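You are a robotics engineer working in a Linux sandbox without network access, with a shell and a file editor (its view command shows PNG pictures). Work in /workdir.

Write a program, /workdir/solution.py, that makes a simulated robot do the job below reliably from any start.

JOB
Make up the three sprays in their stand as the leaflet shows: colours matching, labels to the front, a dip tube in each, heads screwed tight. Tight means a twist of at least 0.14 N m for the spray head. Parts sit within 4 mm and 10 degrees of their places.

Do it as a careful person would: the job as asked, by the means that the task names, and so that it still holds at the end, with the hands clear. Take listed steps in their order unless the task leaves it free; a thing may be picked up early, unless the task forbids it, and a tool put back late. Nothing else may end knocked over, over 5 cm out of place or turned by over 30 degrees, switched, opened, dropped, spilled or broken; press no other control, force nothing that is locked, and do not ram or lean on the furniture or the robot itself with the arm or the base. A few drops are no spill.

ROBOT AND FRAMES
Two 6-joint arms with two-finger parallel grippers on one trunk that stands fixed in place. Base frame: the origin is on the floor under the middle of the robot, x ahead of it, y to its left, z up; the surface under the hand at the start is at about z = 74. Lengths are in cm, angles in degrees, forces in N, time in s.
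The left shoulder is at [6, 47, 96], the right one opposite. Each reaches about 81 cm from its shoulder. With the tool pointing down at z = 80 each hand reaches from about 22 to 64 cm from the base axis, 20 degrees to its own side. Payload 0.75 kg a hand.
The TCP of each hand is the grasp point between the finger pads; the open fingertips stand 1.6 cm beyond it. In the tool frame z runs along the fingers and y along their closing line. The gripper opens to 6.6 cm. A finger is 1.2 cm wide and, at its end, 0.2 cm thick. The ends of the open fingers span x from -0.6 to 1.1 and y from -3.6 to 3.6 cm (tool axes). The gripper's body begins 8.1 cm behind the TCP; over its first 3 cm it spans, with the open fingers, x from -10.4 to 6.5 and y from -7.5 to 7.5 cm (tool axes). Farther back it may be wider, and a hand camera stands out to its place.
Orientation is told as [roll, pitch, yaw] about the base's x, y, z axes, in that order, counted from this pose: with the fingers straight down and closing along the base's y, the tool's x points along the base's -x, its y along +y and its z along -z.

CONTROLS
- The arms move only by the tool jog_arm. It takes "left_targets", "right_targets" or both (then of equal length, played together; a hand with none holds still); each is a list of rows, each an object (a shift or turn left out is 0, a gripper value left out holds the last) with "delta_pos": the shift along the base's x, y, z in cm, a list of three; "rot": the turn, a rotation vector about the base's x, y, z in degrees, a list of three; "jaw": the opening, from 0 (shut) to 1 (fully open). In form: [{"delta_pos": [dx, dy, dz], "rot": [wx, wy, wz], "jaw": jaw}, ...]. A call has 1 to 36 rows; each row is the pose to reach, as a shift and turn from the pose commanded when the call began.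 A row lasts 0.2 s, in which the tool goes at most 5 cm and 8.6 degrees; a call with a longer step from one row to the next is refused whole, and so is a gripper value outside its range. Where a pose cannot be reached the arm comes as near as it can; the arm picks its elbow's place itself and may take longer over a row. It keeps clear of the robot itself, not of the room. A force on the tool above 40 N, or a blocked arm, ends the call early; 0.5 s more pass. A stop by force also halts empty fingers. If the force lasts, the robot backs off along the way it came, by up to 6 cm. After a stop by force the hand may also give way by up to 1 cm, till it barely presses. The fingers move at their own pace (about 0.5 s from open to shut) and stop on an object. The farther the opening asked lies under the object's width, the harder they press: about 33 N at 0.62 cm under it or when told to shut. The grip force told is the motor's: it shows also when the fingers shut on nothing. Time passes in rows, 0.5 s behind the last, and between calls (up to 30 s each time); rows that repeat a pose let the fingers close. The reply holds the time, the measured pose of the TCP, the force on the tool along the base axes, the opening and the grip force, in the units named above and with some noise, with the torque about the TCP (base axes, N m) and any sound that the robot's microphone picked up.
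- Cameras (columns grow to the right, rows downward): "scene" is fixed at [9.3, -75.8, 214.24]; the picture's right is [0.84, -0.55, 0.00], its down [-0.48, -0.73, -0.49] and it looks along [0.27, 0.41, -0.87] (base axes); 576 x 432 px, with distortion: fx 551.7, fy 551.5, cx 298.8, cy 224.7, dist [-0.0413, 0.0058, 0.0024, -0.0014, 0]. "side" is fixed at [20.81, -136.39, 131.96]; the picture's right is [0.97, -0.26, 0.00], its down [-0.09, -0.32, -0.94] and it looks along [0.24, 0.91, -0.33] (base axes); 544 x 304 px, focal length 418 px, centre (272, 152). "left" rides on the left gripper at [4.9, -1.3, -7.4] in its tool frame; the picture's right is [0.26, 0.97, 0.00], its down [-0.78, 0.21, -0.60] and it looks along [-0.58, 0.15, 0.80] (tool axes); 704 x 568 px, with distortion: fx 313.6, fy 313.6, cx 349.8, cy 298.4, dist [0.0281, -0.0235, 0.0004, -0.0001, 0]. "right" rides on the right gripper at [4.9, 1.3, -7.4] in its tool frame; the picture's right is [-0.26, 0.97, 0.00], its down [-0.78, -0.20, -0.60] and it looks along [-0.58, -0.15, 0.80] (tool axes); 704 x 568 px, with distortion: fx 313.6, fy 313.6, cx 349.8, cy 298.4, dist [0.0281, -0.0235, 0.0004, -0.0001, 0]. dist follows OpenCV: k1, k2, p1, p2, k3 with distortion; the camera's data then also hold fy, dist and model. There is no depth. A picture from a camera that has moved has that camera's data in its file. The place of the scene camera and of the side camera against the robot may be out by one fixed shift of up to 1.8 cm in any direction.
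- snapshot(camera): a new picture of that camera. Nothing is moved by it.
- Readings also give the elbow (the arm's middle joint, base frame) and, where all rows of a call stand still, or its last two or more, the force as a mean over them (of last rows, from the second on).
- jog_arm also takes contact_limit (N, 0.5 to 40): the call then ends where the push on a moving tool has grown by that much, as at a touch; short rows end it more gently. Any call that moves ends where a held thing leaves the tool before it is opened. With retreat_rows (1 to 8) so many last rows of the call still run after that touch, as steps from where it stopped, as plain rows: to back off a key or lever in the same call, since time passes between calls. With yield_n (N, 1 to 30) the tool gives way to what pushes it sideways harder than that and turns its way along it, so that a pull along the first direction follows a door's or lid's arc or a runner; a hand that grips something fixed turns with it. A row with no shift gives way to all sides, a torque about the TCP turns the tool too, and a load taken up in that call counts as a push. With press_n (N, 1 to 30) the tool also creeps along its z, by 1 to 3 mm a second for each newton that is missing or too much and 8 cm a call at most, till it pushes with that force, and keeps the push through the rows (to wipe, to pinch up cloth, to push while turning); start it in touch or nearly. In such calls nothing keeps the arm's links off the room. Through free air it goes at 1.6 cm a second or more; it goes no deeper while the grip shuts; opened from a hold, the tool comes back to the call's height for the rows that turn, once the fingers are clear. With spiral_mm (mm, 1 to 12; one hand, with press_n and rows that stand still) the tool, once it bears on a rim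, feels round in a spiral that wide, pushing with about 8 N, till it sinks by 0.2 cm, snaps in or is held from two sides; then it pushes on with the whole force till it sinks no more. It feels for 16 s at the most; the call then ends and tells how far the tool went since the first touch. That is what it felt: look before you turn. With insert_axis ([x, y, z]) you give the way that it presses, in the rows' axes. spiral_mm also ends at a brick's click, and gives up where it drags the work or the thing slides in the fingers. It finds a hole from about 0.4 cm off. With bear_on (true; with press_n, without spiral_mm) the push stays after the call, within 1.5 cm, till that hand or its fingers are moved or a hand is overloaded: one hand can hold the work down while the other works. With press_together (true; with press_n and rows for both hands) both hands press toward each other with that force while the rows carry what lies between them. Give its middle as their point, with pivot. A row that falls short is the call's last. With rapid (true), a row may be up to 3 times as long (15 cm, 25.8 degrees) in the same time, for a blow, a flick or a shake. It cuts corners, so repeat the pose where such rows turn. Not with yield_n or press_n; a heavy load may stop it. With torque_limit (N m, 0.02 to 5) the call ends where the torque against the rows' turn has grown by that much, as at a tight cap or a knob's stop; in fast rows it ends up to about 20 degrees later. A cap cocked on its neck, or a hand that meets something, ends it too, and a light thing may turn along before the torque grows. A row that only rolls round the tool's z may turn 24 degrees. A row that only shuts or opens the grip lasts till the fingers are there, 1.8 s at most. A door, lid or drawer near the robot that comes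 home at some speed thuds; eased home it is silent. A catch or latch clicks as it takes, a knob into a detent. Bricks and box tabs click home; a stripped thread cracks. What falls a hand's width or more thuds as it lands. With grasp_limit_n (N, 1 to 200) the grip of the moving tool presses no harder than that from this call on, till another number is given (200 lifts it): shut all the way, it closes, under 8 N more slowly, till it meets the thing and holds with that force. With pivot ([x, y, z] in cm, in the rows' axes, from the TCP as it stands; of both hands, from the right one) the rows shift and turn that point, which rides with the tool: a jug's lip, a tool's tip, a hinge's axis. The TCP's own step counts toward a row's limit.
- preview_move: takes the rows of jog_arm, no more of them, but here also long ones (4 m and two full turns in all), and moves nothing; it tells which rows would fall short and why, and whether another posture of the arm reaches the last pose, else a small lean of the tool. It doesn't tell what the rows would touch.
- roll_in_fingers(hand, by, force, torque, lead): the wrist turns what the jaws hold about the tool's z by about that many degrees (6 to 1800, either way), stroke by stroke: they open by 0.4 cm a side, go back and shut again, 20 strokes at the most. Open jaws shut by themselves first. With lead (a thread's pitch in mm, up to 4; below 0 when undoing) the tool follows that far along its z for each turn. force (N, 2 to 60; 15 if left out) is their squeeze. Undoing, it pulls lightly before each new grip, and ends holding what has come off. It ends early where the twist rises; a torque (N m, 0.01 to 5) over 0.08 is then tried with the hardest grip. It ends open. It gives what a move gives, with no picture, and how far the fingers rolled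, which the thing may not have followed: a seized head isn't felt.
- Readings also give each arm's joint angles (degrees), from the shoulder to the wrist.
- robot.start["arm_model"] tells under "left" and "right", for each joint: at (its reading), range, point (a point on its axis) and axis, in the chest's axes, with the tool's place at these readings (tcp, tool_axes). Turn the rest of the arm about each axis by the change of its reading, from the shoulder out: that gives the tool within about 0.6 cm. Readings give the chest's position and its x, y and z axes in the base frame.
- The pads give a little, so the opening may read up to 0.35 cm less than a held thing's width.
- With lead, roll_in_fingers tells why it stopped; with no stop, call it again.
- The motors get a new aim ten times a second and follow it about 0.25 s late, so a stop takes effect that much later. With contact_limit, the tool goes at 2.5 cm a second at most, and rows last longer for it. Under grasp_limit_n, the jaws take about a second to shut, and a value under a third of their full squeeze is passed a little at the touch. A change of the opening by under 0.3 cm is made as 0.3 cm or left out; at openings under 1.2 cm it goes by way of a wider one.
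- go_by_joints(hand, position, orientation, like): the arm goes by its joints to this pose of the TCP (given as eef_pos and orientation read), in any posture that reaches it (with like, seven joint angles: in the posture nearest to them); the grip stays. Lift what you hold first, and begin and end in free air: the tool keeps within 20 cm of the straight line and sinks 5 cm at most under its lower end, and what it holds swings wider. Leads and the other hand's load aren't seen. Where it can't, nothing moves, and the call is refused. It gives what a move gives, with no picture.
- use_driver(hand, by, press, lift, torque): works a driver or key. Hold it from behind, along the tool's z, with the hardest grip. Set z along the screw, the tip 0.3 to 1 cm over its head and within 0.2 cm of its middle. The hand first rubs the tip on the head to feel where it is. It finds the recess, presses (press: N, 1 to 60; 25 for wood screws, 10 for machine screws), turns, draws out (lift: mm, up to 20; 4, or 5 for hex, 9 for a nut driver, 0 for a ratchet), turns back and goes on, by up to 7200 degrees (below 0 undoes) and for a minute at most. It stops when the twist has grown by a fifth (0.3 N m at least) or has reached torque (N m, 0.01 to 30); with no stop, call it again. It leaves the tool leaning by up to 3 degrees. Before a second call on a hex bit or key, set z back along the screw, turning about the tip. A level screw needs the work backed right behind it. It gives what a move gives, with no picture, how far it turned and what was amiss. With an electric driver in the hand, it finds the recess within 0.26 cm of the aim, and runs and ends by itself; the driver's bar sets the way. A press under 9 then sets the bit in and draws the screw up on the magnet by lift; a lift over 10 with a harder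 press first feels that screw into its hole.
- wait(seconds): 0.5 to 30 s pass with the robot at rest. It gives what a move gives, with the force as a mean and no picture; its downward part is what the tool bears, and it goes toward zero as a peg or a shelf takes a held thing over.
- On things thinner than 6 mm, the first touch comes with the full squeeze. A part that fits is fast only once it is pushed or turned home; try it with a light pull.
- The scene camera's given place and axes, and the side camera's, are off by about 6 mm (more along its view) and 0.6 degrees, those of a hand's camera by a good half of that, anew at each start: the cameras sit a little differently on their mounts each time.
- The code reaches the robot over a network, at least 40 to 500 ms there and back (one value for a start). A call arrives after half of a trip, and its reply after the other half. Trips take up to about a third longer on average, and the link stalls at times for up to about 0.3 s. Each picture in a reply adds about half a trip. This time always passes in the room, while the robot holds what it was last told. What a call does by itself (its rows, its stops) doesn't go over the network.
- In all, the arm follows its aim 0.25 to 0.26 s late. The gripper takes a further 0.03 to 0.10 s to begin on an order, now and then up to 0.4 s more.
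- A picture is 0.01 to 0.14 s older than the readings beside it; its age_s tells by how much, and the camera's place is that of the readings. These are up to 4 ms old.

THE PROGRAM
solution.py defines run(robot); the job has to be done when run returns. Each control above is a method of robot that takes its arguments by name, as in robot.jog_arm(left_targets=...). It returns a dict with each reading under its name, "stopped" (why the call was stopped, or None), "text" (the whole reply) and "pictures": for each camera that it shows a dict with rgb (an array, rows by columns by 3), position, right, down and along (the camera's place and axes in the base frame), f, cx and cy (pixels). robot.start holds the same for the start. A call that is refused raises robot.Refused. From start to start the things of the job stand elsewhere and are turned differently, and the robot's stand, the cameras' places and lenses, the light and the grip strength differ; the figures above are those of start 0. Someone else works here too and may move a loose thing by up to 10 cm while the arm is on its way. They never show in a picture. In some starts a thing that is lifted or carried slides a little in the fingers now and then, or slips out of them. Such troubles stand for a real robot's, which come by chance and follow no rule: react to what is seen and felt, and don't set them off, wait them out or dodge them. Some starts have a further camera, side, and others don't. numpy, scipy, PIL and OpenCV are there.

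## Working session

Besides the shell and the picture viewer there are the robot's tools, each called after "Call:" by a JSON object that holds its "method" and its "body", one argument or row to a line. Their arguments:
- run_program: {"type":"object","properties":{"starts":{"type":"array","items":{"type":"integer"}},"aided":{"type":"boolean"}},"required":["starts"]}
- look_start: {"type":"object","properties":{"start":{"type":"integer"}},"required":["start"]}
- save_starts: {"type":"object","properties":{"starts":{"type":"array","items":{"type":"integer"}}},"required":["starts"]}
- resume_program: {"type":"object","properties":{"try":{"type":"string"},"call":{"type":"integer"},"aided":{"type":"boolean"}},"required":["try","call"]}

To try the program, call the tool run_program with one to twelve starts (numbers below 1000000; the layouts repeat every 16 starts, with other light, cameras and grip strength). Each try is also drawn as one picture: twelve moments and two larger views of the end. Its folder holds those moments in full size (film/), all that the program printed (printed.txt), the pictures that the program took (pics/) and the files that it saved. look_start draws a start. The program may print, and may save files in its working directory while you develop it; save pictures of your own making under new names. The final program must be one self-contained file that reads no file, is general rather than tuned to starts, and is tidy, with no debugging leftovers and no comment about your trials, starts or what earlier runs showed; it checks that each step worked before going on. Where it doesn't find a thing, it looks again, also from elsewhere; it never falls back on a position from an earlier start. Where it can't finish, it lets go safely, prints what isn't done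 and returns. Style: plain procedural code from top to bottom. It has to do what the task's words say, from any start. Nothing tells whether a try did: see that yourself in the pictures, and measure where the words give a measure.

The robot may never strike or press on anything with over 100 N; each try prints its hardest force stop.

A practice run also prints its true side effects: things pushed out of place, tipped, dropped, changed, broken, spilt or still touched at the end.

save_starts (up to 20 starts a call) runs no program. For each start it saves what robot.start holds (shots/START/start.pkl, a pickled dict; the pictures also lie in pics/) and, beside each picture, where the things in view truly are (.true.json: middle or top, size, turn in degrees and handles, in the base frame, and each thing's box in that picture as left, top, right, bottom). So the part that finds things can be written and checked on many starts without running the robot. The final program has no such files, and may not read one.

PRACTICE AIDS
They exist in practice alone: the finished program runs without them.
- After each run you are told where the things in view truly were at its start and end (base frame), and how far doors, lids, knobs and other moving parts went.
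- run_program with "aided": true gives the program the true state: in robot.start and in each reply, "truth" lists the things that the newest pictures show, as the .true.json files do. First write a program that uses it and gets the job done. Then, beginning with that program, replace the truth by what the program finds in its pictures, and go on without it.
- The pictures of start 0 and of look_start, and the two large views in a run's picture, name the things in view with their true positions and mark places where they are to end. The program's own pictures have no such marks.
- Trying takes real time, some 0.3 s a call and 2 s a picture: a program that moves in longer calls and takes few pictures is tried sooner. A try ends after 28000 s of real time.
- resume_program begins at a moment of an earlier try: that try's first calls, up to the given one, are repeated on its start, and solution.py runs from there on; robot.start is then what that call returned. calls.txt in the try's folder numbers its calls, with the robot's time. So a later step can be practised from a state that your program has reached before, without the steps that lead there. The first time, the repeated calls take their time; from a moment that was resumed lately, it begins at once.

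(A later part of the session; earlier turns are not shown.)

```bash
cd /workdir && ls && wc -l src/*.py && cat dev/mk.sh && cat dev/aid.py
```

```text
dev
m.png
m2.png
m3.png
m_head.png
m_scene0.png
m_scene1.png
m_tube.png
pics
runs
shots
solution.py
src
src_w4
src_w5
src_w6
src_w8a
src_w8b
start0
  133 src/p1_geom.py
  132 src/p2_shapes.py
  164 src/p3_world.py
  202 src/p4_vision.py
  227 src/p5_motion.py
  169 src/p6_look.py
  204 src/p6s_survey.py
  394 src/p7_handle.py
  314 src/p8_job.py
 1939 total
#!/bin/bash
cd /workdir; cat src/p*.py dev/aid.py "$@" > solution.py; python3 -m pyflakes solution.py 2>/dev/null; python3 -c "import ast;ast.parse(open('solution.py').read())"
# ---- development aids
import pickle, time, traceback, zlib
np.set_printoptions(precision=2, suppress=True, linewidth=200)
LOG=[]; NOTES=[]; CALLS=[]
def P(p,o=(0,0,0)): return shift(*p)@turn(2,o[2])@turn(1,o[1])@turn(0,o[0])@DOWN
def save():
    [pickle.dump(LOG[k:k+150],open('log%d.pkl'%(k//150),'wb')) for k in range(0,len(LOG),150)]; pickle.dump(CALLS,open('calls.pkl','wb')); open('notes.txt','w').write('\n'.join(NOTES)+'\n')
def tpose(t):
    M=shift(t['centre'][0],t['centre'][1],t['foot_top_z'][0])@turn(2,t['yaw'])
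    return M@shift(0.83) if t['name']=='spray head' else M
KIND={'spray stand':'stand','refill bottle':'bottle','dip tube':'tube','spray head':'head'}
def note(*a):
    s='c%s t%.0f '%(getattr(state['robot'],'n',0),state['reading']['time_s'])+' '.join(map(str,a)); NOTES.append(s)
    if a[0]=='TROUBLE': print(s[:150]); NOTES.append(traceback.format_exc(limit=-6))
    if a[0] in('lowered','placed') and state.get('truth'): NOTES.append('        '+terr(a[1]))
    if state.get('echo'): print(s)
def snap_model(): return dict(nodes={n:{k:v for k,v in d.items() if k not in('parts','balls','skin')}|({'tints':np.median(d['tints'],0)[None].repeat(300,0)} if 'tints' in d else {}) for n,d in nodes.items()},cov=state['cov'].copy(),slack=dict(state['slack']),more={k:state[k] for k in('heights','free','setbacks') if k in state})
class Spy:
    """logs the pictures with the model as it stood before each"""
    def __init__(s,robot): s.r=robot; s.start=robot.start; s.Refused=robot.Refused; s.n=0
    def __getattr__(s,k):
        def f(**a):
            r=getattr(s.r,k)(**a); s.n+=1
            if r.get('truth') is not None: state['truth']=r['truth']
            CALLS.append((s.n,k,{q:(v if not q.endswith('targets') else (len(v),v[-1])) for q,v in a.items()},{q:v for q,v in r.items() if q not in('pictures','text','truth')}))
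            if 'out of reach' in r['text']: note('REACH',[l[:400] for l in r['text'].split('\n') if 'out of reach' in l])
            if r.get('stopped'): note('STOP',r['stopped'][:150])
            for l in r['text'].split('\n'):
                if any(w in l for w in('thud','crack','click','heard','sound')): note('SOUND',l[:150])
            if k=='snapshot':
                pic=dict(r['pictures'][a['camera']]); pic['jpg']=cv2.imencode('.jpg',pic.pop('rgb')[...,::-1],[cv2.IMWRITE_JPEG_QUALITY,93,cv2.IMWRITE_JPEG_SAMPLING_FACTOR,cv2.IMWRITE_JPEG_SAMPLING_FACTOR_444])[1]
                f=__import__('sys')._getframe(); tag=[]
                while f and f.f_code.co_name!='run': tag.append(f.f_code.co_name); f=f.f_back
                LOG.append(dict(tag='<'.join(t for t in tag if t not in('f','photograph','look','<listcomp>','work','next_step','go','carry')),cam=a['camera'],pic=pic,read={k:v for k,v in state['reading'].items() if k not in('pictures','arm_model')},truth=r.get('truth'),model=snap_model(),call=s.n))
            return r
        return f
_look=look
def look(h):
    F=_look(h); LOG[-1]['fits']={n:(f['count'],round(float(f['share']),2),round(f['surprise'],1)) for n,f in F.items() if f}
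    NOTES.append('   #%d c%d %s %s: '%(len(LOG)-1,LOG[-1]['call'],h[0],LOG[-1]['tag'])+' '.join('%s(%d %.2f %.1f)'%(''.join(w[0] for w in n.split()),*f) for n,f in LOG[-1]['fits'].items()))
    return F
def go(robot): work(robot)
def run(robot):
    begin(Spy(robot)); t0=time.process_time()
    try: go(state['robot'])
    except Exception as e:
        traceback.print_exc(limit=-4); NOTES.append(traceback.format_exc())
    finally: print('end t%.0f cpu%.0f calls%d pics%d'%(state['reading']['time_s'],time.process_time()-t0,state['robot'].n,len(LOG))); LOG.append(dict(tag='end',cam=None,model=snap_model())); save()
def terr(n):
    T=[t for t in state['truth'] if KIND.get(t['name'])==nodes[n]['kind']]
    if not T: return 'no truth'
    mid={'stand':(0,0,2.1),'bottle':(0,0,7.1),'tube':(0,0,7.2),'head':(-.83,0,3.5)}[nodes[n]['kind']]; c=apply(world(n),mid)
    t=min(T,key=lambda t:norm(c-t['centre'])); return 'true %s y%s t%s z%s | est-true %s y%.1f t%.1f'%(t['centre'],t['yaw'],t['tilt'],t['foot_top_z'],c-t['centre'],wrap(heading(world(n)[:3,0])-t['yaw']),lean(world(n)[:3,2]))
```

```bash
cd /workdir && cat src/p8_job.py
```

```text
# ---------------------------------------------------------------- drawing the stand closer
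# The heads are screwed on from straight above by the right hand, and the tubes come from the left one,
# so every pocket has to be within the right hand's reach and one of them within the left hand's too.

# Places on the table are complex numbers here: the stand is its middle and the direction from blue to pink.

POCKETS = np.array([-PITCH, 0, PITCH])
FOOTPRINT = np.r_[np.linspace(-15.8, 15.8, 10) - 4j, np.linspace(-15.8, 15.8, 10) + 4j, -15.8, 15.8]
WAYS = np.exp(1j * np.radians(np.arange(0, 360, 15)))
LENGTHS = np.arange(0, 25, 2.0)


def stand_place():
    return flat(world("stand")[:3, 3]), flat(world("stand")[:3, 0])


def stand_poses(middles, alongs):
    poses = turn(2, np.angle(alongs, deg=True))
    poses[..., :3, 3] = np.stack([middles.real, middles.imag, np.full(middles.shape, TABLE)], -1)
    return poses


def overreach(middles, alongs):
    """By how much a stand lies beyond easy reach."""
    left, right = (abs(np.multiply.outer(POCKETS, alongs) + middles - flat(SHOULDER[hand])) for hand in HANDS)
    return np.max([right.max(0) - 53.5, 28 - right.min(0), left.min(0) - 56], 0).clip(0)


def pulls(middles, alongs, free):
    """Where stands go when pulled by a pocket, by stand, pocket, way and length, and whether they stay on the bare table.

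    Pulled at an end, a stand trails behind the hand like a cart; pulled in the middle, it keeps its direction."""
    pockets = POCKETS[:, None, None]
    along, trail = alongs[:, None, None] + 0 * pockets[..., 0] * WAYS, []
    for _ in LENGTHS:
        trail.append(along)
        for _ in range(2):
            along = along + np.sign(pockets[..., 0]) * WAYS / 21
            along = along / abs(along)
    trail = np.stack(trail, -1)
    hitches = middles[:, None, None, None] + pockets * trail[..., :1] + WAYS[:, None] * LENGTHS
    points = (hitches - pockets * trail)[..., None] + trail[..., None] * FOOTPRINT - flat(CELLS[0])
    spare = ndimage.map_coordinates(free, [points.real, points.imag], order=1)
    good = (spare >= np.minimum(spare[..., :1, :] - 0.4 + 0.1 * LENGTHS[:, None], 1.5)).all(-1)
    good &= (np.sign(pockets) * WAYS[:, None] / trail).real > -0.3
    return hitches - pockets * trail, trail, hitches, np.logical_and.accumulate(good, -1)


def pull_grips(pocket):
    return shift(POCKETS[pocket]) @ grips("stand")[HOLDS["stand"]["fits"]]


def pull_efforts(poses, good):
    """The cost of the pulls of one stand, by pocket, way, length, hand and grip."""
    costs = np.full((*good.shape, 2, 22), np.inf)
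    for pocket, side in itertools.product(range(3), range(2)):
        options, hand = pull_grips(pocket), HANDS[side]
        fit_to_begin = np.isfinite(effort(hand, poses[pocket, 0, 0] @ options, 0, []))
        chosen = good[pocket, :, :, None] & fit_to_begin
        tools = (poses[pocket, :, :, None] @ options)[chosen]
        costs[pocket, :, :, side][chosen] = effort(hand, tools, 0, ["stand"]) + 3 * ramp(np.nan_to_num(posture(hand, tools)[:, 2]), 70, 30)
    return np.maximum.accumulate(costs, 2) + np.tile(TILTS[:11] / 30, 2) ** 2


def plan_pull():
    """The first of up to three pulls that bring the stand within reach, and the overreach that is left after all."""
    balls = np.vstack([apply(world(name), nodes[name]["balls"][:, :3]) for name in things() if "stand" not in lineage(name)] + [[0, 0, 99]])
    from_things = cdist(CELLS[:, :2], balls[::3, :2]).min(1).reshape(CHART_SIZE)
    free = np.minimum(state["free"], from_things - 1)
    middles, alongs = (np.array([number]) for number in stand_place())
    spent, firsts, best = np.zeros(1), None, (4 * overreach(middles, alongs)[0], None, middles[0], alongs[0])
    for _ in range(3):
        middles, alongs, hitches, good = pulls(middles, alongs, free)
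        if firsts is None:
            poses = stand_poses(middles[0], alongs[0])
            efforts = pull_efforts(poses, good[0])
            costs, firsts = efforts.min((-1, -2))[None], np.arange(good.size)
        else:
            far = np.min([np.maximum.accumulate(abs(hitches - flat(SHOULDER[hand])), -1) for hand in HANDS], 0)
            near = np.minimum.accumulate(from_things[cells_at(np.stack([hitches.real, hitches.imag], -1))], -1)
            costs = np.where(good & (far < 64), 1 + 5 * ramp(far, 52, 64) + 4 * ramp(near, 12, 5), np.inf)
            firsts = np.repeat(firsts, good[0].size)
        costs = costs + spent[:, None, None, None] + 3 + LENGTHS * np.array([0.12, 0.25, 0.12])[:, None, None]
        kept = (np.isfinite(costs) & (LENGTHS > 2)).ravel()
        if not kept.any():
            break
        middles, alongs, spent, firsts = (values.ravel()[kept] for values in (middles, alongs, costs, firsts))
        beyond = overreach(middles, alongs)
        k = (spent + 4 * beyond).argmin()
        if spent[k] + 4 * beyond[k] < best[0]:
            best = spent[k] + 4 * beyond[k], firsts[k], middles[k], alongs[k]
        order = np.argsort(spent + 0.5 * beyond)
        rounded = np.rint([middles.real / 2.5, middles.imag / 2.5, np.angle(alongs, deg=True) / 10])[:, order]
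        order = order[np.sort(np.unique(rounded, axis=1, return_index=True)[1])[:200]]
        middles, alongs, spent, firsts = middles[order], alongs[order], spent[order], firsts[order]
    plan = {"cost": best[0], "left": overreach(*best[2:]), "end": best[2:], "path": None}
    if best[1] is not None:
        pocket, way, length = np.unravel_index(best[1], poses.shape[:3])
        side, grip = divmod(efforts[pocket, way, length].argmin(), 22)
        plan.update(hand=HANDS[side], grip=pull_grips(pocket)[grip], pocket=pocket, path=poses[pocket, way, :length + 1])
    return plan


def pull(hand, grip, pocket, path):
    """Draw the stand along a path by one of its pockets; the soft arm trails, so it aims ahead by what it falls short."""
    grasp(hand, "stand", "stand", grip)
    hitch, in_hand = np.array([POCKETS[pocket], 0, 0, 1]), inv(world(hand)) @ world("stand")
    tools, lead = path @ inv(path[0]) @ world(hand), np.zeros(3)
    for poses in [tools[1:]] + [tools[-1:]] * 3:
        stop = follow(hand, shift(*lead) @ poses, 0.7, touch=True)
        short = (tools[-1] - world(hand))[:3, 3] * (1, 1, 0)
        note("pulled", short, state["reading"][hand + "_ft_force"], finger_gap(hand), stop)
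        lead += short
        if stop or norm(short) < 0.8 or norm(lead) > 6 or not is_holding(hand, "stand"):
            break
    reached = world(hand) @ in_hand @ hitch
    pose = path[norm(path @ hitch - reached, axis=1).argmin()]
    relax(hand)
    set_fingers(hand, OPEN)
    reset_node("stand", None, shift(*(reached - pose @ hitch)[:2]) @ pose, np.zeros(6))
    unsettle("stand", world("stand") @ shift(POCKETS[pocket]), (0.1, 0.1, 4, 1.2, 0.4, 0.03))
    draw_back(hand)
    go_and_see([hand], apply(world("stand"), (0, 0, 2)), range(0, 360, 30), (50, 65), ["stand"])
    if not seen(look(hand), "stand"):
        raise Trouble("the stand is not where it was pulled to")


def draw_stand_closer():
    """Make one pull, or clear a bottle out of the stand's way. Returns whether anything could be done."""
    plan = plan_pull()
    if in_hand():
        return plan["path"] is not None and set_aside(in_hand()[0])
    loose = [name for name in things("bottle") if not nodes[name]["parent"]]
    loose.sort(key=lambda name: abs(flat(middle(name)) - stand_place()[0]))
    for names in [[name] for name in loose] + [loose] if plan["left"] > 1 else []:
        memory = remember()
        for name in names:
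            nodes[name]["found"] = False
        without = plan_pull()
        recall(memory)
        if without["cost"] < plan["cost"] - 5 and without["path"] is not None:
            poses = np.array([*without["path"], stand_poses(*without["end"])])
            swept = flat(poses[:, None, :3, 3]) + flat(poses[:, None, :3, 0]) * FOOTPRINT
            leg = plan_aside(names[0], swept.ravel())
            if leg[0] < LAST_RESORT:
                carry(names[0], leg)
                return True
    if plan["path"] is not None:
        note("pull", plan["hand"], plan["pocket"], len(plan["path"]), plan["path"][0][:2, 3], "to", plan["path"][-1][:2, 3],
             "yaw %.0f cost %.1f left %.1f tilt %.0f" % (heading(plan["path"][-1][:3, 0]), plan["cost"], plan["left"], lean(-plan["grip"][:3, 2])))
        pull(plan["hand"], plan["grip"], plan["pocket"], plan["path"])
    return plan["path"] is not None


# ---------------------------------------------------------------- the job

def read_front(name):
    """Look at a face of a bottle or of the stand until it is clear which one is its front."""
    for _ in range(3):
        if abs(nodes[name]["front"]) < 0.5 and nodes[name]["parent"] not in HANDS:
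            pose = world(name)
            upright = lean(pose[:3, 2]) < 45
            bearings = heading(pose[:3, 1]) + np.add.outer((0, 180), (-35, -18, 0, 18, 35)).ravel() + state["chance"].uniform(-8, 8)
            hand = go_and_see(HANDS, apply(pose, (0, 0, 6)), bearings, (25, 35, 45) if upright else (55, 70), family(name))
            if hand and missed(look(hand), name):
                raise Trouble("the %s is not where it was" % name)
    if nodes[name]["front"] < 0:
        flip(name)


def in_hand():
    return [held(hand) for hand in HANDS if held(hand)]


def set_aside(name):
    """Stand a held thing on the table. Returns whether there was a place for it."""
    leg = plan_aside(name, stand_place()[0] + stand_place()[1] * FOOTPRINT)
    if np.isfinite(leg[0]):
        carry(name, leg)
    return np.isfinite(leg[0])


def bottle_is_set(name):
    return name in things() and nodes[name]["parent"] == "stand" and (nodes[name]["pose"][0, 0] * nodes[name]["front"] >= 0 or has_tube(name))


def has_tube(bottle):
    return any(nodes[name]["parent"] == bottle for name in things("tube"))


def head_is_set(name):
    """Whether a head is on its thread, or sits on its bottle turned as it has to be when the screwing begins."""
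    node = nodes[name]
    return node["parent"] == node["colour"] + " bottle" and (node["turned"] != 0 or abs(difference(HEAD_START, node["pose"])[2]) < 5)


def open_moves():
    """The things that may be put into a seat now, with these seats: bottles, then tubes, then heads, from the right."""
    bottles = sorted(things("bottle"), key=lambda name: -norm(apply(world("stand"), seats(name)[0][1][:3, 3]) - SHOULDER["left"]))
    moves = [(name, *seats(name)[0]) for name in bottles if not bottle_is_set(name)]
    for k, bottle in enumerate(bottles):
        if not moves and not has_tube(bottle):
            moves = [(name, bottle, TUBE_SEAT) for name in things("tube") if nodes[name]["parent"] not in bottles[:k]]
    heads = [(nodes[bottle]["colour"] + " head", bottle, HEAD_START) for bottle in bottles]
    return moves or [move for move in heads if not (head_is_set(move[0]) and nodes[move[0]]["tight"])]


def next_step():
    """Do the next thing that the job needs. Returns False when nothing is left."""
    if lost():
        raise Trouble("the %s is not to be seen" % lost()[0])
    read_front("stand")
    moves = open_moves()
    if not moves:
        return False
    if overreach(*stand_place()) > 2 and draw_stand_closer():
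        return True
    moves = [move for move in moves if move[0] in in_hand() or not in_hand()]
    if not moves:
        return set_aside(in_hand()[0])
    legs = {}
    for name, parent, pose in moves:
        kind = nodes[name]["kind"]
        if kind == "head" and head_is_set(name):
            tighten(name)
            return True
        if kind == "bottle":
            read_front(name)
        legs[name] = plan_carry(name, parent, pose)
        if kind != "tube" and legs[name][0] < LAST_RESORT:
            break
    carry(*min(legs.items(), key=lambda item: item[1][0]))
    return True


def get_clear():
    """After trouble: keep what is still held, forget what has slipped, and draw the empty hands back."""
    take_reading(state["robot"].wait(seconds=0.5))
    for hand in HANDS:
        if held(hand) and not is_holding(hand, held(hand)):
            nodes[held(hand)].update(found=False, parent=None)
        if not held(hand) and finger_gap(hand) < 6.4:
            set_fingers(hand, OPEN)
        if not held(hand) and world(hand)[2, 3] < 98 and clearance(hand, joints(hand), hand_balls(OPEN), alone=True) < 2.5:
            draw_back(hand)


def put_down(name):
    """Lower a held thing onto a free part of the table, just as it hangs, and let go."""
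    hand, balls = nodes[name]["parent"], nodes[name]["balls"]
    foot = (*middle(name)[:2], (apply(world(name), balls[:, :3])[:, 2] - balls[:, 3]).min())
    tools = np.array([spot @ inv(shift(*foot)) @ world(hand) for _, spot in free_spots(name)]).reshape(-1, 4, 4)
    costs = effort(hand, tools, 3, [name]) + norm((tools - world(hand))[:, :3, 3], axis=1) / 10
    if not np.isfinite(costs).any():
        raise Trouble("there is no room to put the %s down" % name)
    travel(hand, shift(z=3) @ tools[costs.argmin()])
    slide(hand, tools[costs.argmin()], 1, touch=True)
    release(hand, name, None)


def not_done():
    faults = []
    for colour in COLOURS:
        bottle, head = colour + " bottle", colour + " head"
        if not bottle_is_set(bottle):
            faults.append("the %s is not in its pocket with its label to the front" % bottle)
        if not has_tube(bottle):
            faults.append("the %s has no dip tube" % bottle)
        if head not in things() or not head_is_set(head) or not nodes[head]["tight"]:
            faults.append("the %s is not screwed tight" % head)
        elif head_error(head) > 10:
            faults.append("the %s is turned from its place" % head)
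    return faults


def work(robot):
    add_thing("stand", "stand")
    for k, colour in enumerate(COLOURS):
        add_thing(colour + " bottle", "bottle", colour)
        add_thing(colour + " head", "head", colour)
        add_thing("dip tube %d" % (k + 1), "tube")
    troubles = (Trouble, robot.Refused, np.linalg.LinAlgError)
    steps = in_a_row = 0
    for _ in range(30):
        try:
            get_clear()
            # A grip with which nothing works is given up.
            if in_a_row in (4, 7) and in_hand():
                put_down(in_hand()[0])
            survey()
            before = steps
            while steps < 80 and next_step():
                steps, in_a_row = steps + 1, 0
                state["setbacks"] /= 2
            if steps == before:
                break
        except troubles as trouble:
            note("TROUBLE", trouble)
            state["setbacks"] += 1
            in_a_row += 1
            if in_a_row > 10:
                break
    for hand in HANDS:
        try:
            get_clear()
            if held(hand):
                put_down(held(hand))
            park(hand)
        except troubles as trouble:
            note("TROUBLE", trouble)
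    faults = not_done()
    print("Not done: " + "; ".join(faults) + "." if faults else "The three sprays are made up.")
```

```bash
cd /workdir && cat src/p7_handle.py
```

```text
# ---------------------------------------------------------------- picking and placing

TILTS = np.array([0, 8, -8, 15, -15, 22, -22, 30, -30, 45, -45, 60, -60, 75, -75, 90, -90, 105, -105])
BEARINGS = np.arange(0, 360, 15)
SIDES = turn(2, BEARINGS)
APPROACH = shift(z=-4.0)
LAST_RESORT = 40.0
# The holds on things: the height on the thing, how far beyond the TCP that lies, the thing's width there, the opening
# to come with, how near the hand has to get, the squeeze, and from which sides and at which tilts the hand may come.
ALONG, ACROSS = BEARINGS[:, None] % 180 == 0, BEARINGS[:, None] % 180 == 90
HOLDS = {"stand": dict(height=3.1, depth=0.6, width=4.9, gap=OPEN, near=0.28, force=200, fits=ALONG & (abs(TILTS) <= 45)),
         "bottle": dict(height=13.25, depth=0.7, width=2.58, gap=OPEN, near=0.28, force=25, fits=abs(TILTS) <= 90),
         "body": dict(height=6.3, depth=0.3, width=5.7, gap=OPEN, near=0.2, force=15, fits=ACROSS & (abs(TILTS) >= 75)),
         "tube": dict(height=13.92 + abs(TILTS) / 400, depth=1.25, width=1.18, gap=OPEN, near=0.18, force=18, fits=abs(TILTS) <= 90),
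         "head": dict(height=5.0, depth=0.6, width=2.3, gap=OPEN, near=0.28, force=200, fits=ALONG),
         "collar": dict(height=1.3, depth=0.7, width=3.44, gap=4.9, near=0.2, force=25, fits=ACROSS & (abs(TILTS) >= 60))}
# How high a thing has to rise to come clear of its seat, and of where it stands at first.
SEAT_DEPTH = {"bottle": POCKET_TOP - POCKET_FLOOR, "tube": TUBE_FLANGE, "head": BOTTLE_HEIGHT + 0.2 - HEAD_LOOSE}
FIRST_RISE = {"bottle": 4.5, "tube": 7.0, "head": 4.5}


def is_lying(name):
    return lean(world(name)[:3, 2]) > 45


def hold_on(name):
    """The hold that a thing is in, or else the one that suits it; a head that lies on its side is taken by its collar."""
    node = nodes[name]
    if node["parent"] in HANDS:
        return node["hold"]
    return "collar" if node["kind"] == "head" and is_lying(name) else node["kind"]


def opening(name, hold):
    """How far the fingers open for a hold; less for a tube that has fallen among other things."""
    return 3.2 if hold == "tube" and is_lying(name) else HOLDS[hold]["gap"]


def grips(hold):
    """The tool poses of a hold in the thing's axes, by side and tilt; tilted above 0, the camera is on top."""
    tilted = turn(1, TILTS)
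    tilted[:, 2, 3] = HOLDS[hold]["height"]
    return SIDES[:, None] @ tilted @ DOWN @ shift(0 if hold == "head" else -0.25, 0, -HOLDS[hold]["depth"])


def rise(name, parent):
    kind = nodes[name]["kind"]
    return SEAT_DEPTH[kind] + 1.6 if parent else FIRST_RISE[kind]


def effort(hand, tools, lift, ignore, gap=OPEN):
    """What it costs to reach each tool pose, to draw back from it and to lift from it; inf where that can't be done."""
    postures = posture(hand, np.array([tools, tools @ APPROACH, shift(z=lift) @ tools]))
    spare = leeway(postures).min(0)
    costs = np.where(spare > 1, 3 * ramp(spare, 14, 0) ** 2 + 2 * ramp(postures[2, ..., 2], 56, 34) ** 2, np.inf)
    good = np.isfinite(costs)
    if good.any():
        free = clearance(hand, postures[:2, good].reshape(-1, 6), hand_balls(gap), ignore, alone=True).reshape(2, -1).min(0)
        costs[good] += np.where(free > -0.8, 3 * ramp(free, 1.5, -0.2) ** 2 + (free < -0.2) * LAST_RESORT * (1 - free), np.inf)
    return costs


def nearest_grip(name):
    """The side and the tilt of the grip that a held thing is in."""
    likenesses = np.trace((nodes[name]["pose"] @ grips(nodes[name]["hold"]))[..., :3, :3], axis1=-2, axis2=-1)
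    return np.unravel_index(likenesses.argmax(), likenesses.shape)


def grip_costs(name, hold, parent, pose):
    """The cost of each grip of a hold, by hand, side and tilt, on a thing at a pose in a parent."""
    tools, ignore = world(parent) @ pose @ grips(hold), family(name) + lineage(parent)[:1]
    if nodes[name]["parent"] in HANDS:
        tools = tools @ inv(nodes[name]["pose"] @ grips(hold)[nearest_grip(name)])
    return np.array([effort(hand, tools, rise(name, parent), ignore, opening(name, hold)) for hand in HANDS]) + (TILTS / 30) ** 2


def draw_back(hand):
    """Draw an open hand back along its fingers; it leans toward its shoulder where the arm is too short for that."""
    away, tip = turn(2, heading(world(hand)[:3, 3] - SHOULDER[hand])), shift(*world(hand)[:3, 3])
    poses = tip @ away @ turn(1, np.array([0, -4, -8, -12, 4, 8])) @ inv(tip @ away) @ world(hand) @ APPROACH
    if slide(hand, poses[np.minimum(leeway(posture(hand, poses)), 0).argmax()]):
        raise Trouble("the %s hand met something" % hand)


def is_holding(hand, name):
    return -0.55 < finger_gap(hand) - HOLDS[nodes[name]["hold"]]["width"] < 0.45


def aim(hand, target, within, names, cameras):
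    """Look and move until the tool is at target(), which the pictures keep correcting. The named things have to be in them."""
    for _ in range(4):
        if held(hand):
            add_doubt(held(hand), (0.3, 0.3, 0.3, 0.04, 0.04, 0.04))
        fits = [look(camera) for camera in cameras]
        for name in names:
            if not is_there(fits, name):
                raise Trouble("the %s is not where it was" % name)
        if is_at(hand, target(), within):
            break
        settle(hand, target(), within * 0.7)
    return fits


def grasp(hand, name, hold, grip):
    """Close the fingers on a thing. They close over a tube's brittle flange before they come down to it."""
    nodes[name]["hold"] = hold
    width, near, force = (HOLDS[hold][key] for key in ("width", "near", "force"))
    ready, gap = shift(z=0.4 if hold == "tube" else 0) @ grip, opening(name, hold)
    park(OTHER[hand])
    travel(hand, world(name) @ grip @ APPROACH, gap)
    if not nodes[name]["parent"] and not in_socket(name):
        loosen(name, 0.5, 0.1)
    for second_try in (False, True):
        aim(hand, lambda: world(name) @ grip @ APPROACH, np.clip((gap - width) / 4, near, 0.7), [name], [hand])
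        settle(hand, world(name) @ ready, 0.7 * near)
        if second_try or not missed(aim(hand, lambda: world(name) @ ready, near, [], [hand])[0], name) or name == "stand":
            break
        draw_back(hand)
    if hold == "tube":
        set_fingers(hand, width + 0.42, force)
        slide(hand, world(name) @ grip, touch=True)
    set_fingers(hand, 0, force)
    if not is_holding(hand, name):
        note("gap", finger_gap(hand), difference(world(name) @ grip, world(hand)))
        raise Trouble("the fingers did not close on the " + name)


def pick(hand, name, hold, grip):
    grasp(hand, name, hold, grip)
    lift = rise(name, nodes[name]["parent"])
    reparent(name, hand)
    nodes[name].update(turned=0.0, way=1, tight=False)
    loosen(name, 1.5, 0.15)
    if slide(hand, shift(z=lift) @ world(hand), 1.5) or not is_holding(hand, name):
        raise Trouble("the %s did not come up with the hand" % name)
    look(hand)


def release(hand, name, parent):
    relax(hand)
    set_fingers(hand, HOLDS[hold_on(name)]["gap"])
    reparent(name, parent)
    add_doubt(name, (1, 1, 2, 0.15, 0.15, 0.15))
    draw_back(hand)


def misplacement(name, parent, pose):
    return difference(world(parent) @ pose, world(name))


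def lower(hand, name, parent, pose):
    """Bring a held thing over its place, aim by both hands' cameras and set it down there, still holding it."""
    kind, depth = nodes[name]["kind"], SEAT_DEPTH[nodes[name]["kind"]] if parent else 0
    near, slopes = (0.25, (20, 32, 45)) if kind == "tube" else (0.16, (10, 20, 30))

    def over(height):
        tool = shift(z=height) @ world(parent) @ pose @ inv(nodes[name]["pose"])
        return shift(z=max(TABLE - apply(tool, (0, 0, FINGERTIP))[2], 0)) @ tool

    def height_left():
        return (world(hand) - over(0))[2, 3]

    def sinks_to(height):
        return height < 0 or not slide(hand, over(height), 1, touch=True) and height_left() < height + 0.7

    def is_in_line():
        loosen(name, 1, 0.15)
        fits = [look(camera) for camera in cameras]
        in_sight = any(seen(fit, name) for fit in fits) or not missed(fits[-1], name)
        note("lowered", name, misplacement(name, parent, pose), in_sight)
        return not parent or in_sight and norm(misplacement(name, parent, pose)[3:5]) < 1.1

    park(OTHER[hand])
    travel(hand, over(depth + 1.6))
    first_sight = look(hand)
    if parent and missed(first_sight, "stand") and not seen(first_sight, parent):
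        raise Trouble("the stand is not where it was")
    for attempt in range(3):
        # The tip of a tube is seen best by the hand that holds it, unless the hand is tilted far.
        cameras, mouth, axis = [hand], apply(world(parent) @ pose, (0, 0, depth + 2)), world(hand)[:3, 1 - attempt % 2]
        if (kind != "tube" or state["setbacks"] >= 1 or not -22 <= TILTS[nearest_grip(name)[1]] <= 15) \
                and go_and_see([OTHER[hand]], mouth, BEARINGS, slopes, family(name) + family(parent or name), axis):
            cameras.insert(0, OTHER[hand])
        loosen(name, 4, 0.25)
        aim(hand, lambda: over(depth + 1.6), 0.5, [name] + lineage(parent)[:1], cameras)
        if parent:
            settle(hand, over(depth + 0.6), 0.7 * near)
            aim(hand, lambda: over(depth + 0.6), near, [], cameras)
        if sinks_to(depth - 1.3) and (kind != "tube" or sinks_to(depth - 4) and is_in_line()) and sinks_to(0.3):
            slide(hand, over(-0.7 if kind == "bottle" else -0.3 if parent else 0), 1, touch=True)
            if is_in_line() and height_left() < (0.45 if parent else 0.7) and is_holding(hand, name):
                return
        note("RETRY", name, height_left(), finger_gap(hand))
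        if not is_holding(hand, name):
            raise Trouble("the %s slipped from the fingers" % name)
        slide(hand, shift(z=depth + 1.6 - height_left()) @ world(hand), 1.5)
        state["setbacks"] += 1
    raise Trouble("the %s did not go into its seat" % name)


def place(hand, name, parent, pose):
    lower(hand, name, parent, pose)
    if nodes[name]["kind"] == "head" and parent and lean(-world(hand)[:3, 2]) < 4:
        return twist(hand, name)
    release(hand, name, parent)
    unsettle(name, shift(*middle(name)), (2, 2, 0, 0.3, 0.3, 0.3))
    doubt = np.array([(0.5, 0.5, 30), (0.2, 0.2, 0.05) if parent else (5, 5, 0.05)])
    constrain(name, parent, pose, (doubt @ abs(pose[:3, :3])).ravel())
    fits = look(hand)
    note("placed", name, misplacement(name, parent, pose))
    if missed(fits, name):
        raise Trouble("the %s did not stay in its place" % name)


def has_room(name, points, margin):
    """For each set of points, whether they are over the bare table and away from all other things."""
    return (state["free"][cells_at(points)].min(-1) > margin - 2) & (room(points, 0, family(name) + [TABLE]) > margin)


def free_spots(name):
    """Places where a thing can stand on the table with room round it, as parent and pose."""
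    spots = box(range(24, 56, 4), range(-46, 44, 4), [TABLE])
    return [(None, shift(*spot)) for spot in spots[has_room(name, spots[:, None] + box([0], [0], (2, 7, 12)), 6.5)]]


def first_costs(name, hold):
    """The cost of each grip of a hold on a thing where it is now; of a held thing, only the grip that it is in."""
    node = nodes[name]
    if node["parent"] not in HANDS:
        costs = grip_costs(name, hold, node["parent"], node["pose"]) + np.where(HOLDS[hold]["fits"], 0, np.inf)
        return costs + variety(costs.shape)
    costs = np.full((2, len(SIDES), len(TILTS)), np.inf)
    costs[HANDS.index(node["parent"])][nearest_grip(name)] = 0 if hold == node["hold"] else np.inf
    return costs


def last_costs(name, hold, parent, pose):
    """The cost of each grip for setting a thing into its seat, where the hand's camera should see past it."""
    blind = np.interp(TILTS, (-45, -30, -22, -15, 8, 15, 22, 30), (9, 3, 0, 0, 0, 0.7, 9, 9) if hold == "tube" else (4, 4, 4, 0, 0, 0, 0, 4))
    return grip_costs(name, hold, parent, pose) + (TILTS / 20) ** 2 + blind + (hold == "head") * 5 * (TILTS != 0)


def by_turn(first, second):
    """The sums of grip costs at two places, for each turn by SIDES that the thing is given at the second."""
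    return np.array([first + np.roll(second, -k, 1) for k in range(len(SIDES))])


def best_leg(name, hold, options, keep_off=()):
    """The cheapest of options (costs by turn, parent, pose) as a leg: cost, hand, hold, grip, parent and pose."""
    costs, parent, pose = min(options, key=lambda option: option[0].min(), default=(np.full((1, 1, 1, 1), np.inf), None, EYE))
    turned, hand, side, tilt = np.unravel_index(costs.argmin(), costs.shape)
    legs = [(costs.min(), HANDS[hand], hold, grips(hold)[side, tilt], parent, pose @ SIDES[turned])]
    if abs(world(name)[2, 1]) > 0.8:
        legs.append(plan_lay(name, keep_off))
    return min(legs, key=lambda leg: leg[0])


def plan_lay(name, keep_off):
    """The best leg that takes a lying thing from above and lays it where it is easier to grip for standing it up."""
    kind = nodes[name]["kind"]
    hold, next_hold, extra = {"bottle": ("body", "bottle", 10), "tube": ("tube", "tube", 28), "head": ("collar", "collar", 28)}[kind]
    first = first_costs(name, hold)
    hand, side, tilt = np.unravel_index(first.argmin(), first.shape)
    places, grip = box(range(30, 56, 4), range(-40, 41, 4), range(0, 360, 30)), grips(hold)[side, tilt]
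    poses = turn(2, places[:, 2]) @ shift(0, 7, TABLE - 0.1) @ RESTS[kind][1][0] @ turn(2, 180 * (world(name)[2, 1] < 0))
    poses[:, :2, 3] += places[:, :2]
    spines = poses[:, None, :3, 3] + poses[:, None, :3, 2] * np.linspace(0, 15, 6)[:, None]
    poses = poses[has_room(name, spines, 5.5) & (abs(flat(spines)[..., None] - keep_off) > 5).all((1, 2))]
    tools = poses[:, None] @ grips(next_hold)[ACROSS & np.isin(TILTS, (45, 60)) & HOLDS[next_hold]["fits"]]
    # Only the right hand is sure to reach every bottle.
    onward = np.min([effort(other, tools, FIRST_RISE[kind], [name]) + 3 * (other == "left" and kind != "bottle")
                     for other in HANDS], (0, 2), initial=np.inf)
    costs = effort(HANDS[hand], poses @ grip, 4, [name]) + onward + abs(flat(poses[:, :3, 3] - world(name)[:3, 3])) / 15
    if not len(costs):
        return np.inf, HANDS[hand], hold, grip, None, EYE
    return first.min() + costs.min() + extra, HANDS[hand], hold, grip, None, poses[costs.argmin()]


def plan_carry(name, parent, pose):
    """The best next leg of a thing's way to its seat: straight there, or to a stop where it can be gripped anew."""
    hold = "bottle" if nodes[name]["kind"] == "bottle" else hold_on(name)
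    first, last = first_costs(name, hold), last_costs(name, hold, parent, pose)
    options = [(by_turn(first, last)[:None if hold == "tube" else 1], parent, pose)]
    if options[0][0].min() > 7 and np.isfinite(first.min()):
        last = last.min(1, keepdims=True) if hold == "tube" else last + np.where(HOLDS[hold]["fits"], 0, np.inf)
        stops = [seat for seat in seats(name) if seat[0] != parent] if hold == "tube" else free_spots(name)
        for stop, at_stop in [(parent, pose)] if hold == "collar" else stops:
            spot, between = (world(stop) @ at_stop)[:3, 3], (last_costs if stop else grip_costs)(name, hold, stop, at_stop)
            onward = np.minimum(by_turn(last, between).min((1, 2, 3)), 7 if is_lying(name) else np.inf)
            way = abs(flat(spot - world(name)[:3, 3])) + abs(flat(spot - (world(parent) @ pose)[:3, 3]))
            options.append((by_turn(first, between) + onward[:, None, None, None] + 4 + way / 30, stop, at_stop))
    return best_leg(name, hold, options)


def plan_aside(name, keep_off):
    """The best leg that puts a thing on the table, well away from some places."""
    hold = "bottle" if nodes[name]["kind"] == "bottle" else hold_on(name)
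    first, options = first_costs(name, hold), []
    for _, spot in free_spots(name) if np.isfinite(first.min()) else []:
        apart, way = abs(keep_off - flat(spot[:3, 3])).min(), abs(flat(spot[:3, 3] - middle(name)))
        if apart > 6:
            options.append((by_turn(first, grip_costs(name, hold, None, spot)) + 3 * ramp(apart, 10, 6) + way / 15 + 4, None, spot))
    return best_leg(name, hold, options, keep_off)


def carry(name, leg):
    cost, hand, hold, grip, parent, pose = leg
    note("carry", name, hand, hold, "to", parent, pose[:2, 3], "cost %.1f tilt %.0f" % (cost, lean(-grip[:3, 2]) * np.sign(grip[2, 0] + 1e-9)))
    if not np.isfinite(cost):
        raise Trouble("no hand can bring the %s to its place" % name)
    if held(hand) != name:
        pick(hand, name, hold, grip)
    place(hand, name, parent, pose)


# ---------------------------------------------------------------- screwing

LAST_TURN = 45.0
# A head ends turned on its bottle as it began, and screwing takes the bottle round by its play in the pocket.
HEAD_START = shift(z=HEAD_LOOSE) @ turn(2, 4)


def wrist_room(hand, postures, way=1):
    """How far the wrist can still turn the way that screws a head down, or with way -1 the other way."""
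    return JOINT_HIGH[5] - 8 - way * postures[5] * MIRROR[hand][5]


def stroke(hand, name, angle, pace, torque):
    """Turn a held head clockwise about its own axis, pressing lightly. Returns whether it resists with that torque."""
    axis, before = shift(*world(name)[:3, 3]), wrist_room(hand, joints(hand))
    poses = [shift(z=-0.3 - part * (HEAD_LOOSE - HEAD_TIGHT) / THREAD) @ axis @ turn(2, -part) @ inv(axis) @ world(hand)
             for part in np.linspace(0, angle, 2 + int(abs(angle) / 10))]
    # The first row sets the axis about which the torque is watched.
    stop = follow(hand, np.array(poses), pace, first_rows=[{"rot": [0, 0, -math.copysign(1, angle)]}], torque_limit=torque) or ""
    nodes[name]["turned"] += before - wrist_room(hand, joints(hand))
    note("stroke", name, "%.0f" % nodes[name]["turned"], "z %.2f" % world(name)[2, 3], state["reading"][hand + "_wrist_torque"][2], stop[:60])
    return "torque" in stop or "blocked" in stop or state["reading"][hand + "_wrist_torque"][2] > torque


def screw_strokes(hand, name):
    """Turn a held head as far as the wrist goes, and slowly over the last of its thread. Returns whether it resists."""
    node, spare = nodes[name], wrist_room(hand, joints(hand))
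    if node["way"] < 0:
        stroke(hand, name, -min(wrist_room(hand, joints(hand), -1), node["turned"] + LAST_TURN), 2.0, 1.5)
        return False
    left = THREAD - node["turned"]
    if left > LAST_TURN + 5 and stroke(hand, name, max(min(spare, left - LAST_TURN), 1), 2.0, 0.3):
        return True
    return spare > left + 35 and stroke(hand, name, min(wrist_room(hand, joints(hand)), 2 * LAST_TURN), 0.3, 0.3)


def head_error(name):
    """By how many degrees a head on its bottle is turned from its place."""
    return abs(heading((inv(world("stand")) @ world(name))[:3, 0]))


def twist(hand, name):
    """Screw a held head on, let go of it and see how far it has got. One that jams or ends askew is undone, once."""
    node, bottle = nodes[name], nodes[name]["colour"] + " bottle"
    before = node["turned"]
    try:
        park(OTHER[hand])
        resists = screw_strokes(hand, name)
    finally:
        release(hand, name, bottle)
    # The wrist runs ahead of a head that resists.
    yaw, height = heading(node["pose"][:3, 0]) + 6 * resists, np.interp(node["turned"], (0, THREAD), (HEAD_LOOSE, HEAD_TIGHT))
    reset_node(name, bottle, shift(z=height) @ turn(2, yaw), (1, 1, 12 if resists else 4, 0.08, 0.08, 0.25))
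    add_doubt(bottle, (0.3, 0.3, 3, 0.05, 0.05, 0.01))
    loosen("stand", 0.3, 0.08)
    askew = resists and seen(look(hand), name) and head_error(name) > 9
    node["tight"] = resists and (node["turned"] > THREAD - LAST_TURN or node["pose"][2, 3] < HEAD_TIGHT + 0.1)
    jammed = resists and not node["tight"] and node["turned"] - before < 30 or node["turned"] > 2 * THREAD
    if resists: note("placed", name, misplacement(name, "stand", seats(bottle)[0][1] @ shift(z=HEAD_TIGHT)), node["tight"], askew, jammed)
    if (node["tight"] and askew or jammed) and not node["undone"]:
        node.update(way=-1, undone=True, tight=False, turned=min(node["turned"], THREAD + 20))
    elif jammed:
        raise Trouble("the %s does not screw down" % name)
    if node["way"] < 0 and node["turned"] < 10 - LAST_TURN:
        node.update(way=1, turned=0.0)


def tighten(name):
    """Take a new hold on a head, from above and with the wrist turned far back, and turn it on."""
    options = [(wrist_room(hand, posture(hand, world(name) @ grip), nodes[name]["way"]) - 200 * (abs(flat(world(hand)[:3, 3] - middle(name))) > 10), hand, grip)
               for hand in HANDS for grip in grips("head")[ALONG & (TILTS == 0)] if leeway(posture(hand, world(name) @ grip @ APPROACH)) > 0]
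    if not options:
        raise Trouble("no hand reaches the %s from above" % name)
    _, hand, grip = max(options, key=lambda option: option[0])
    grasp(hand, name, "head", grip)
    reparent(name, hand)
    twist(hand, name)
```

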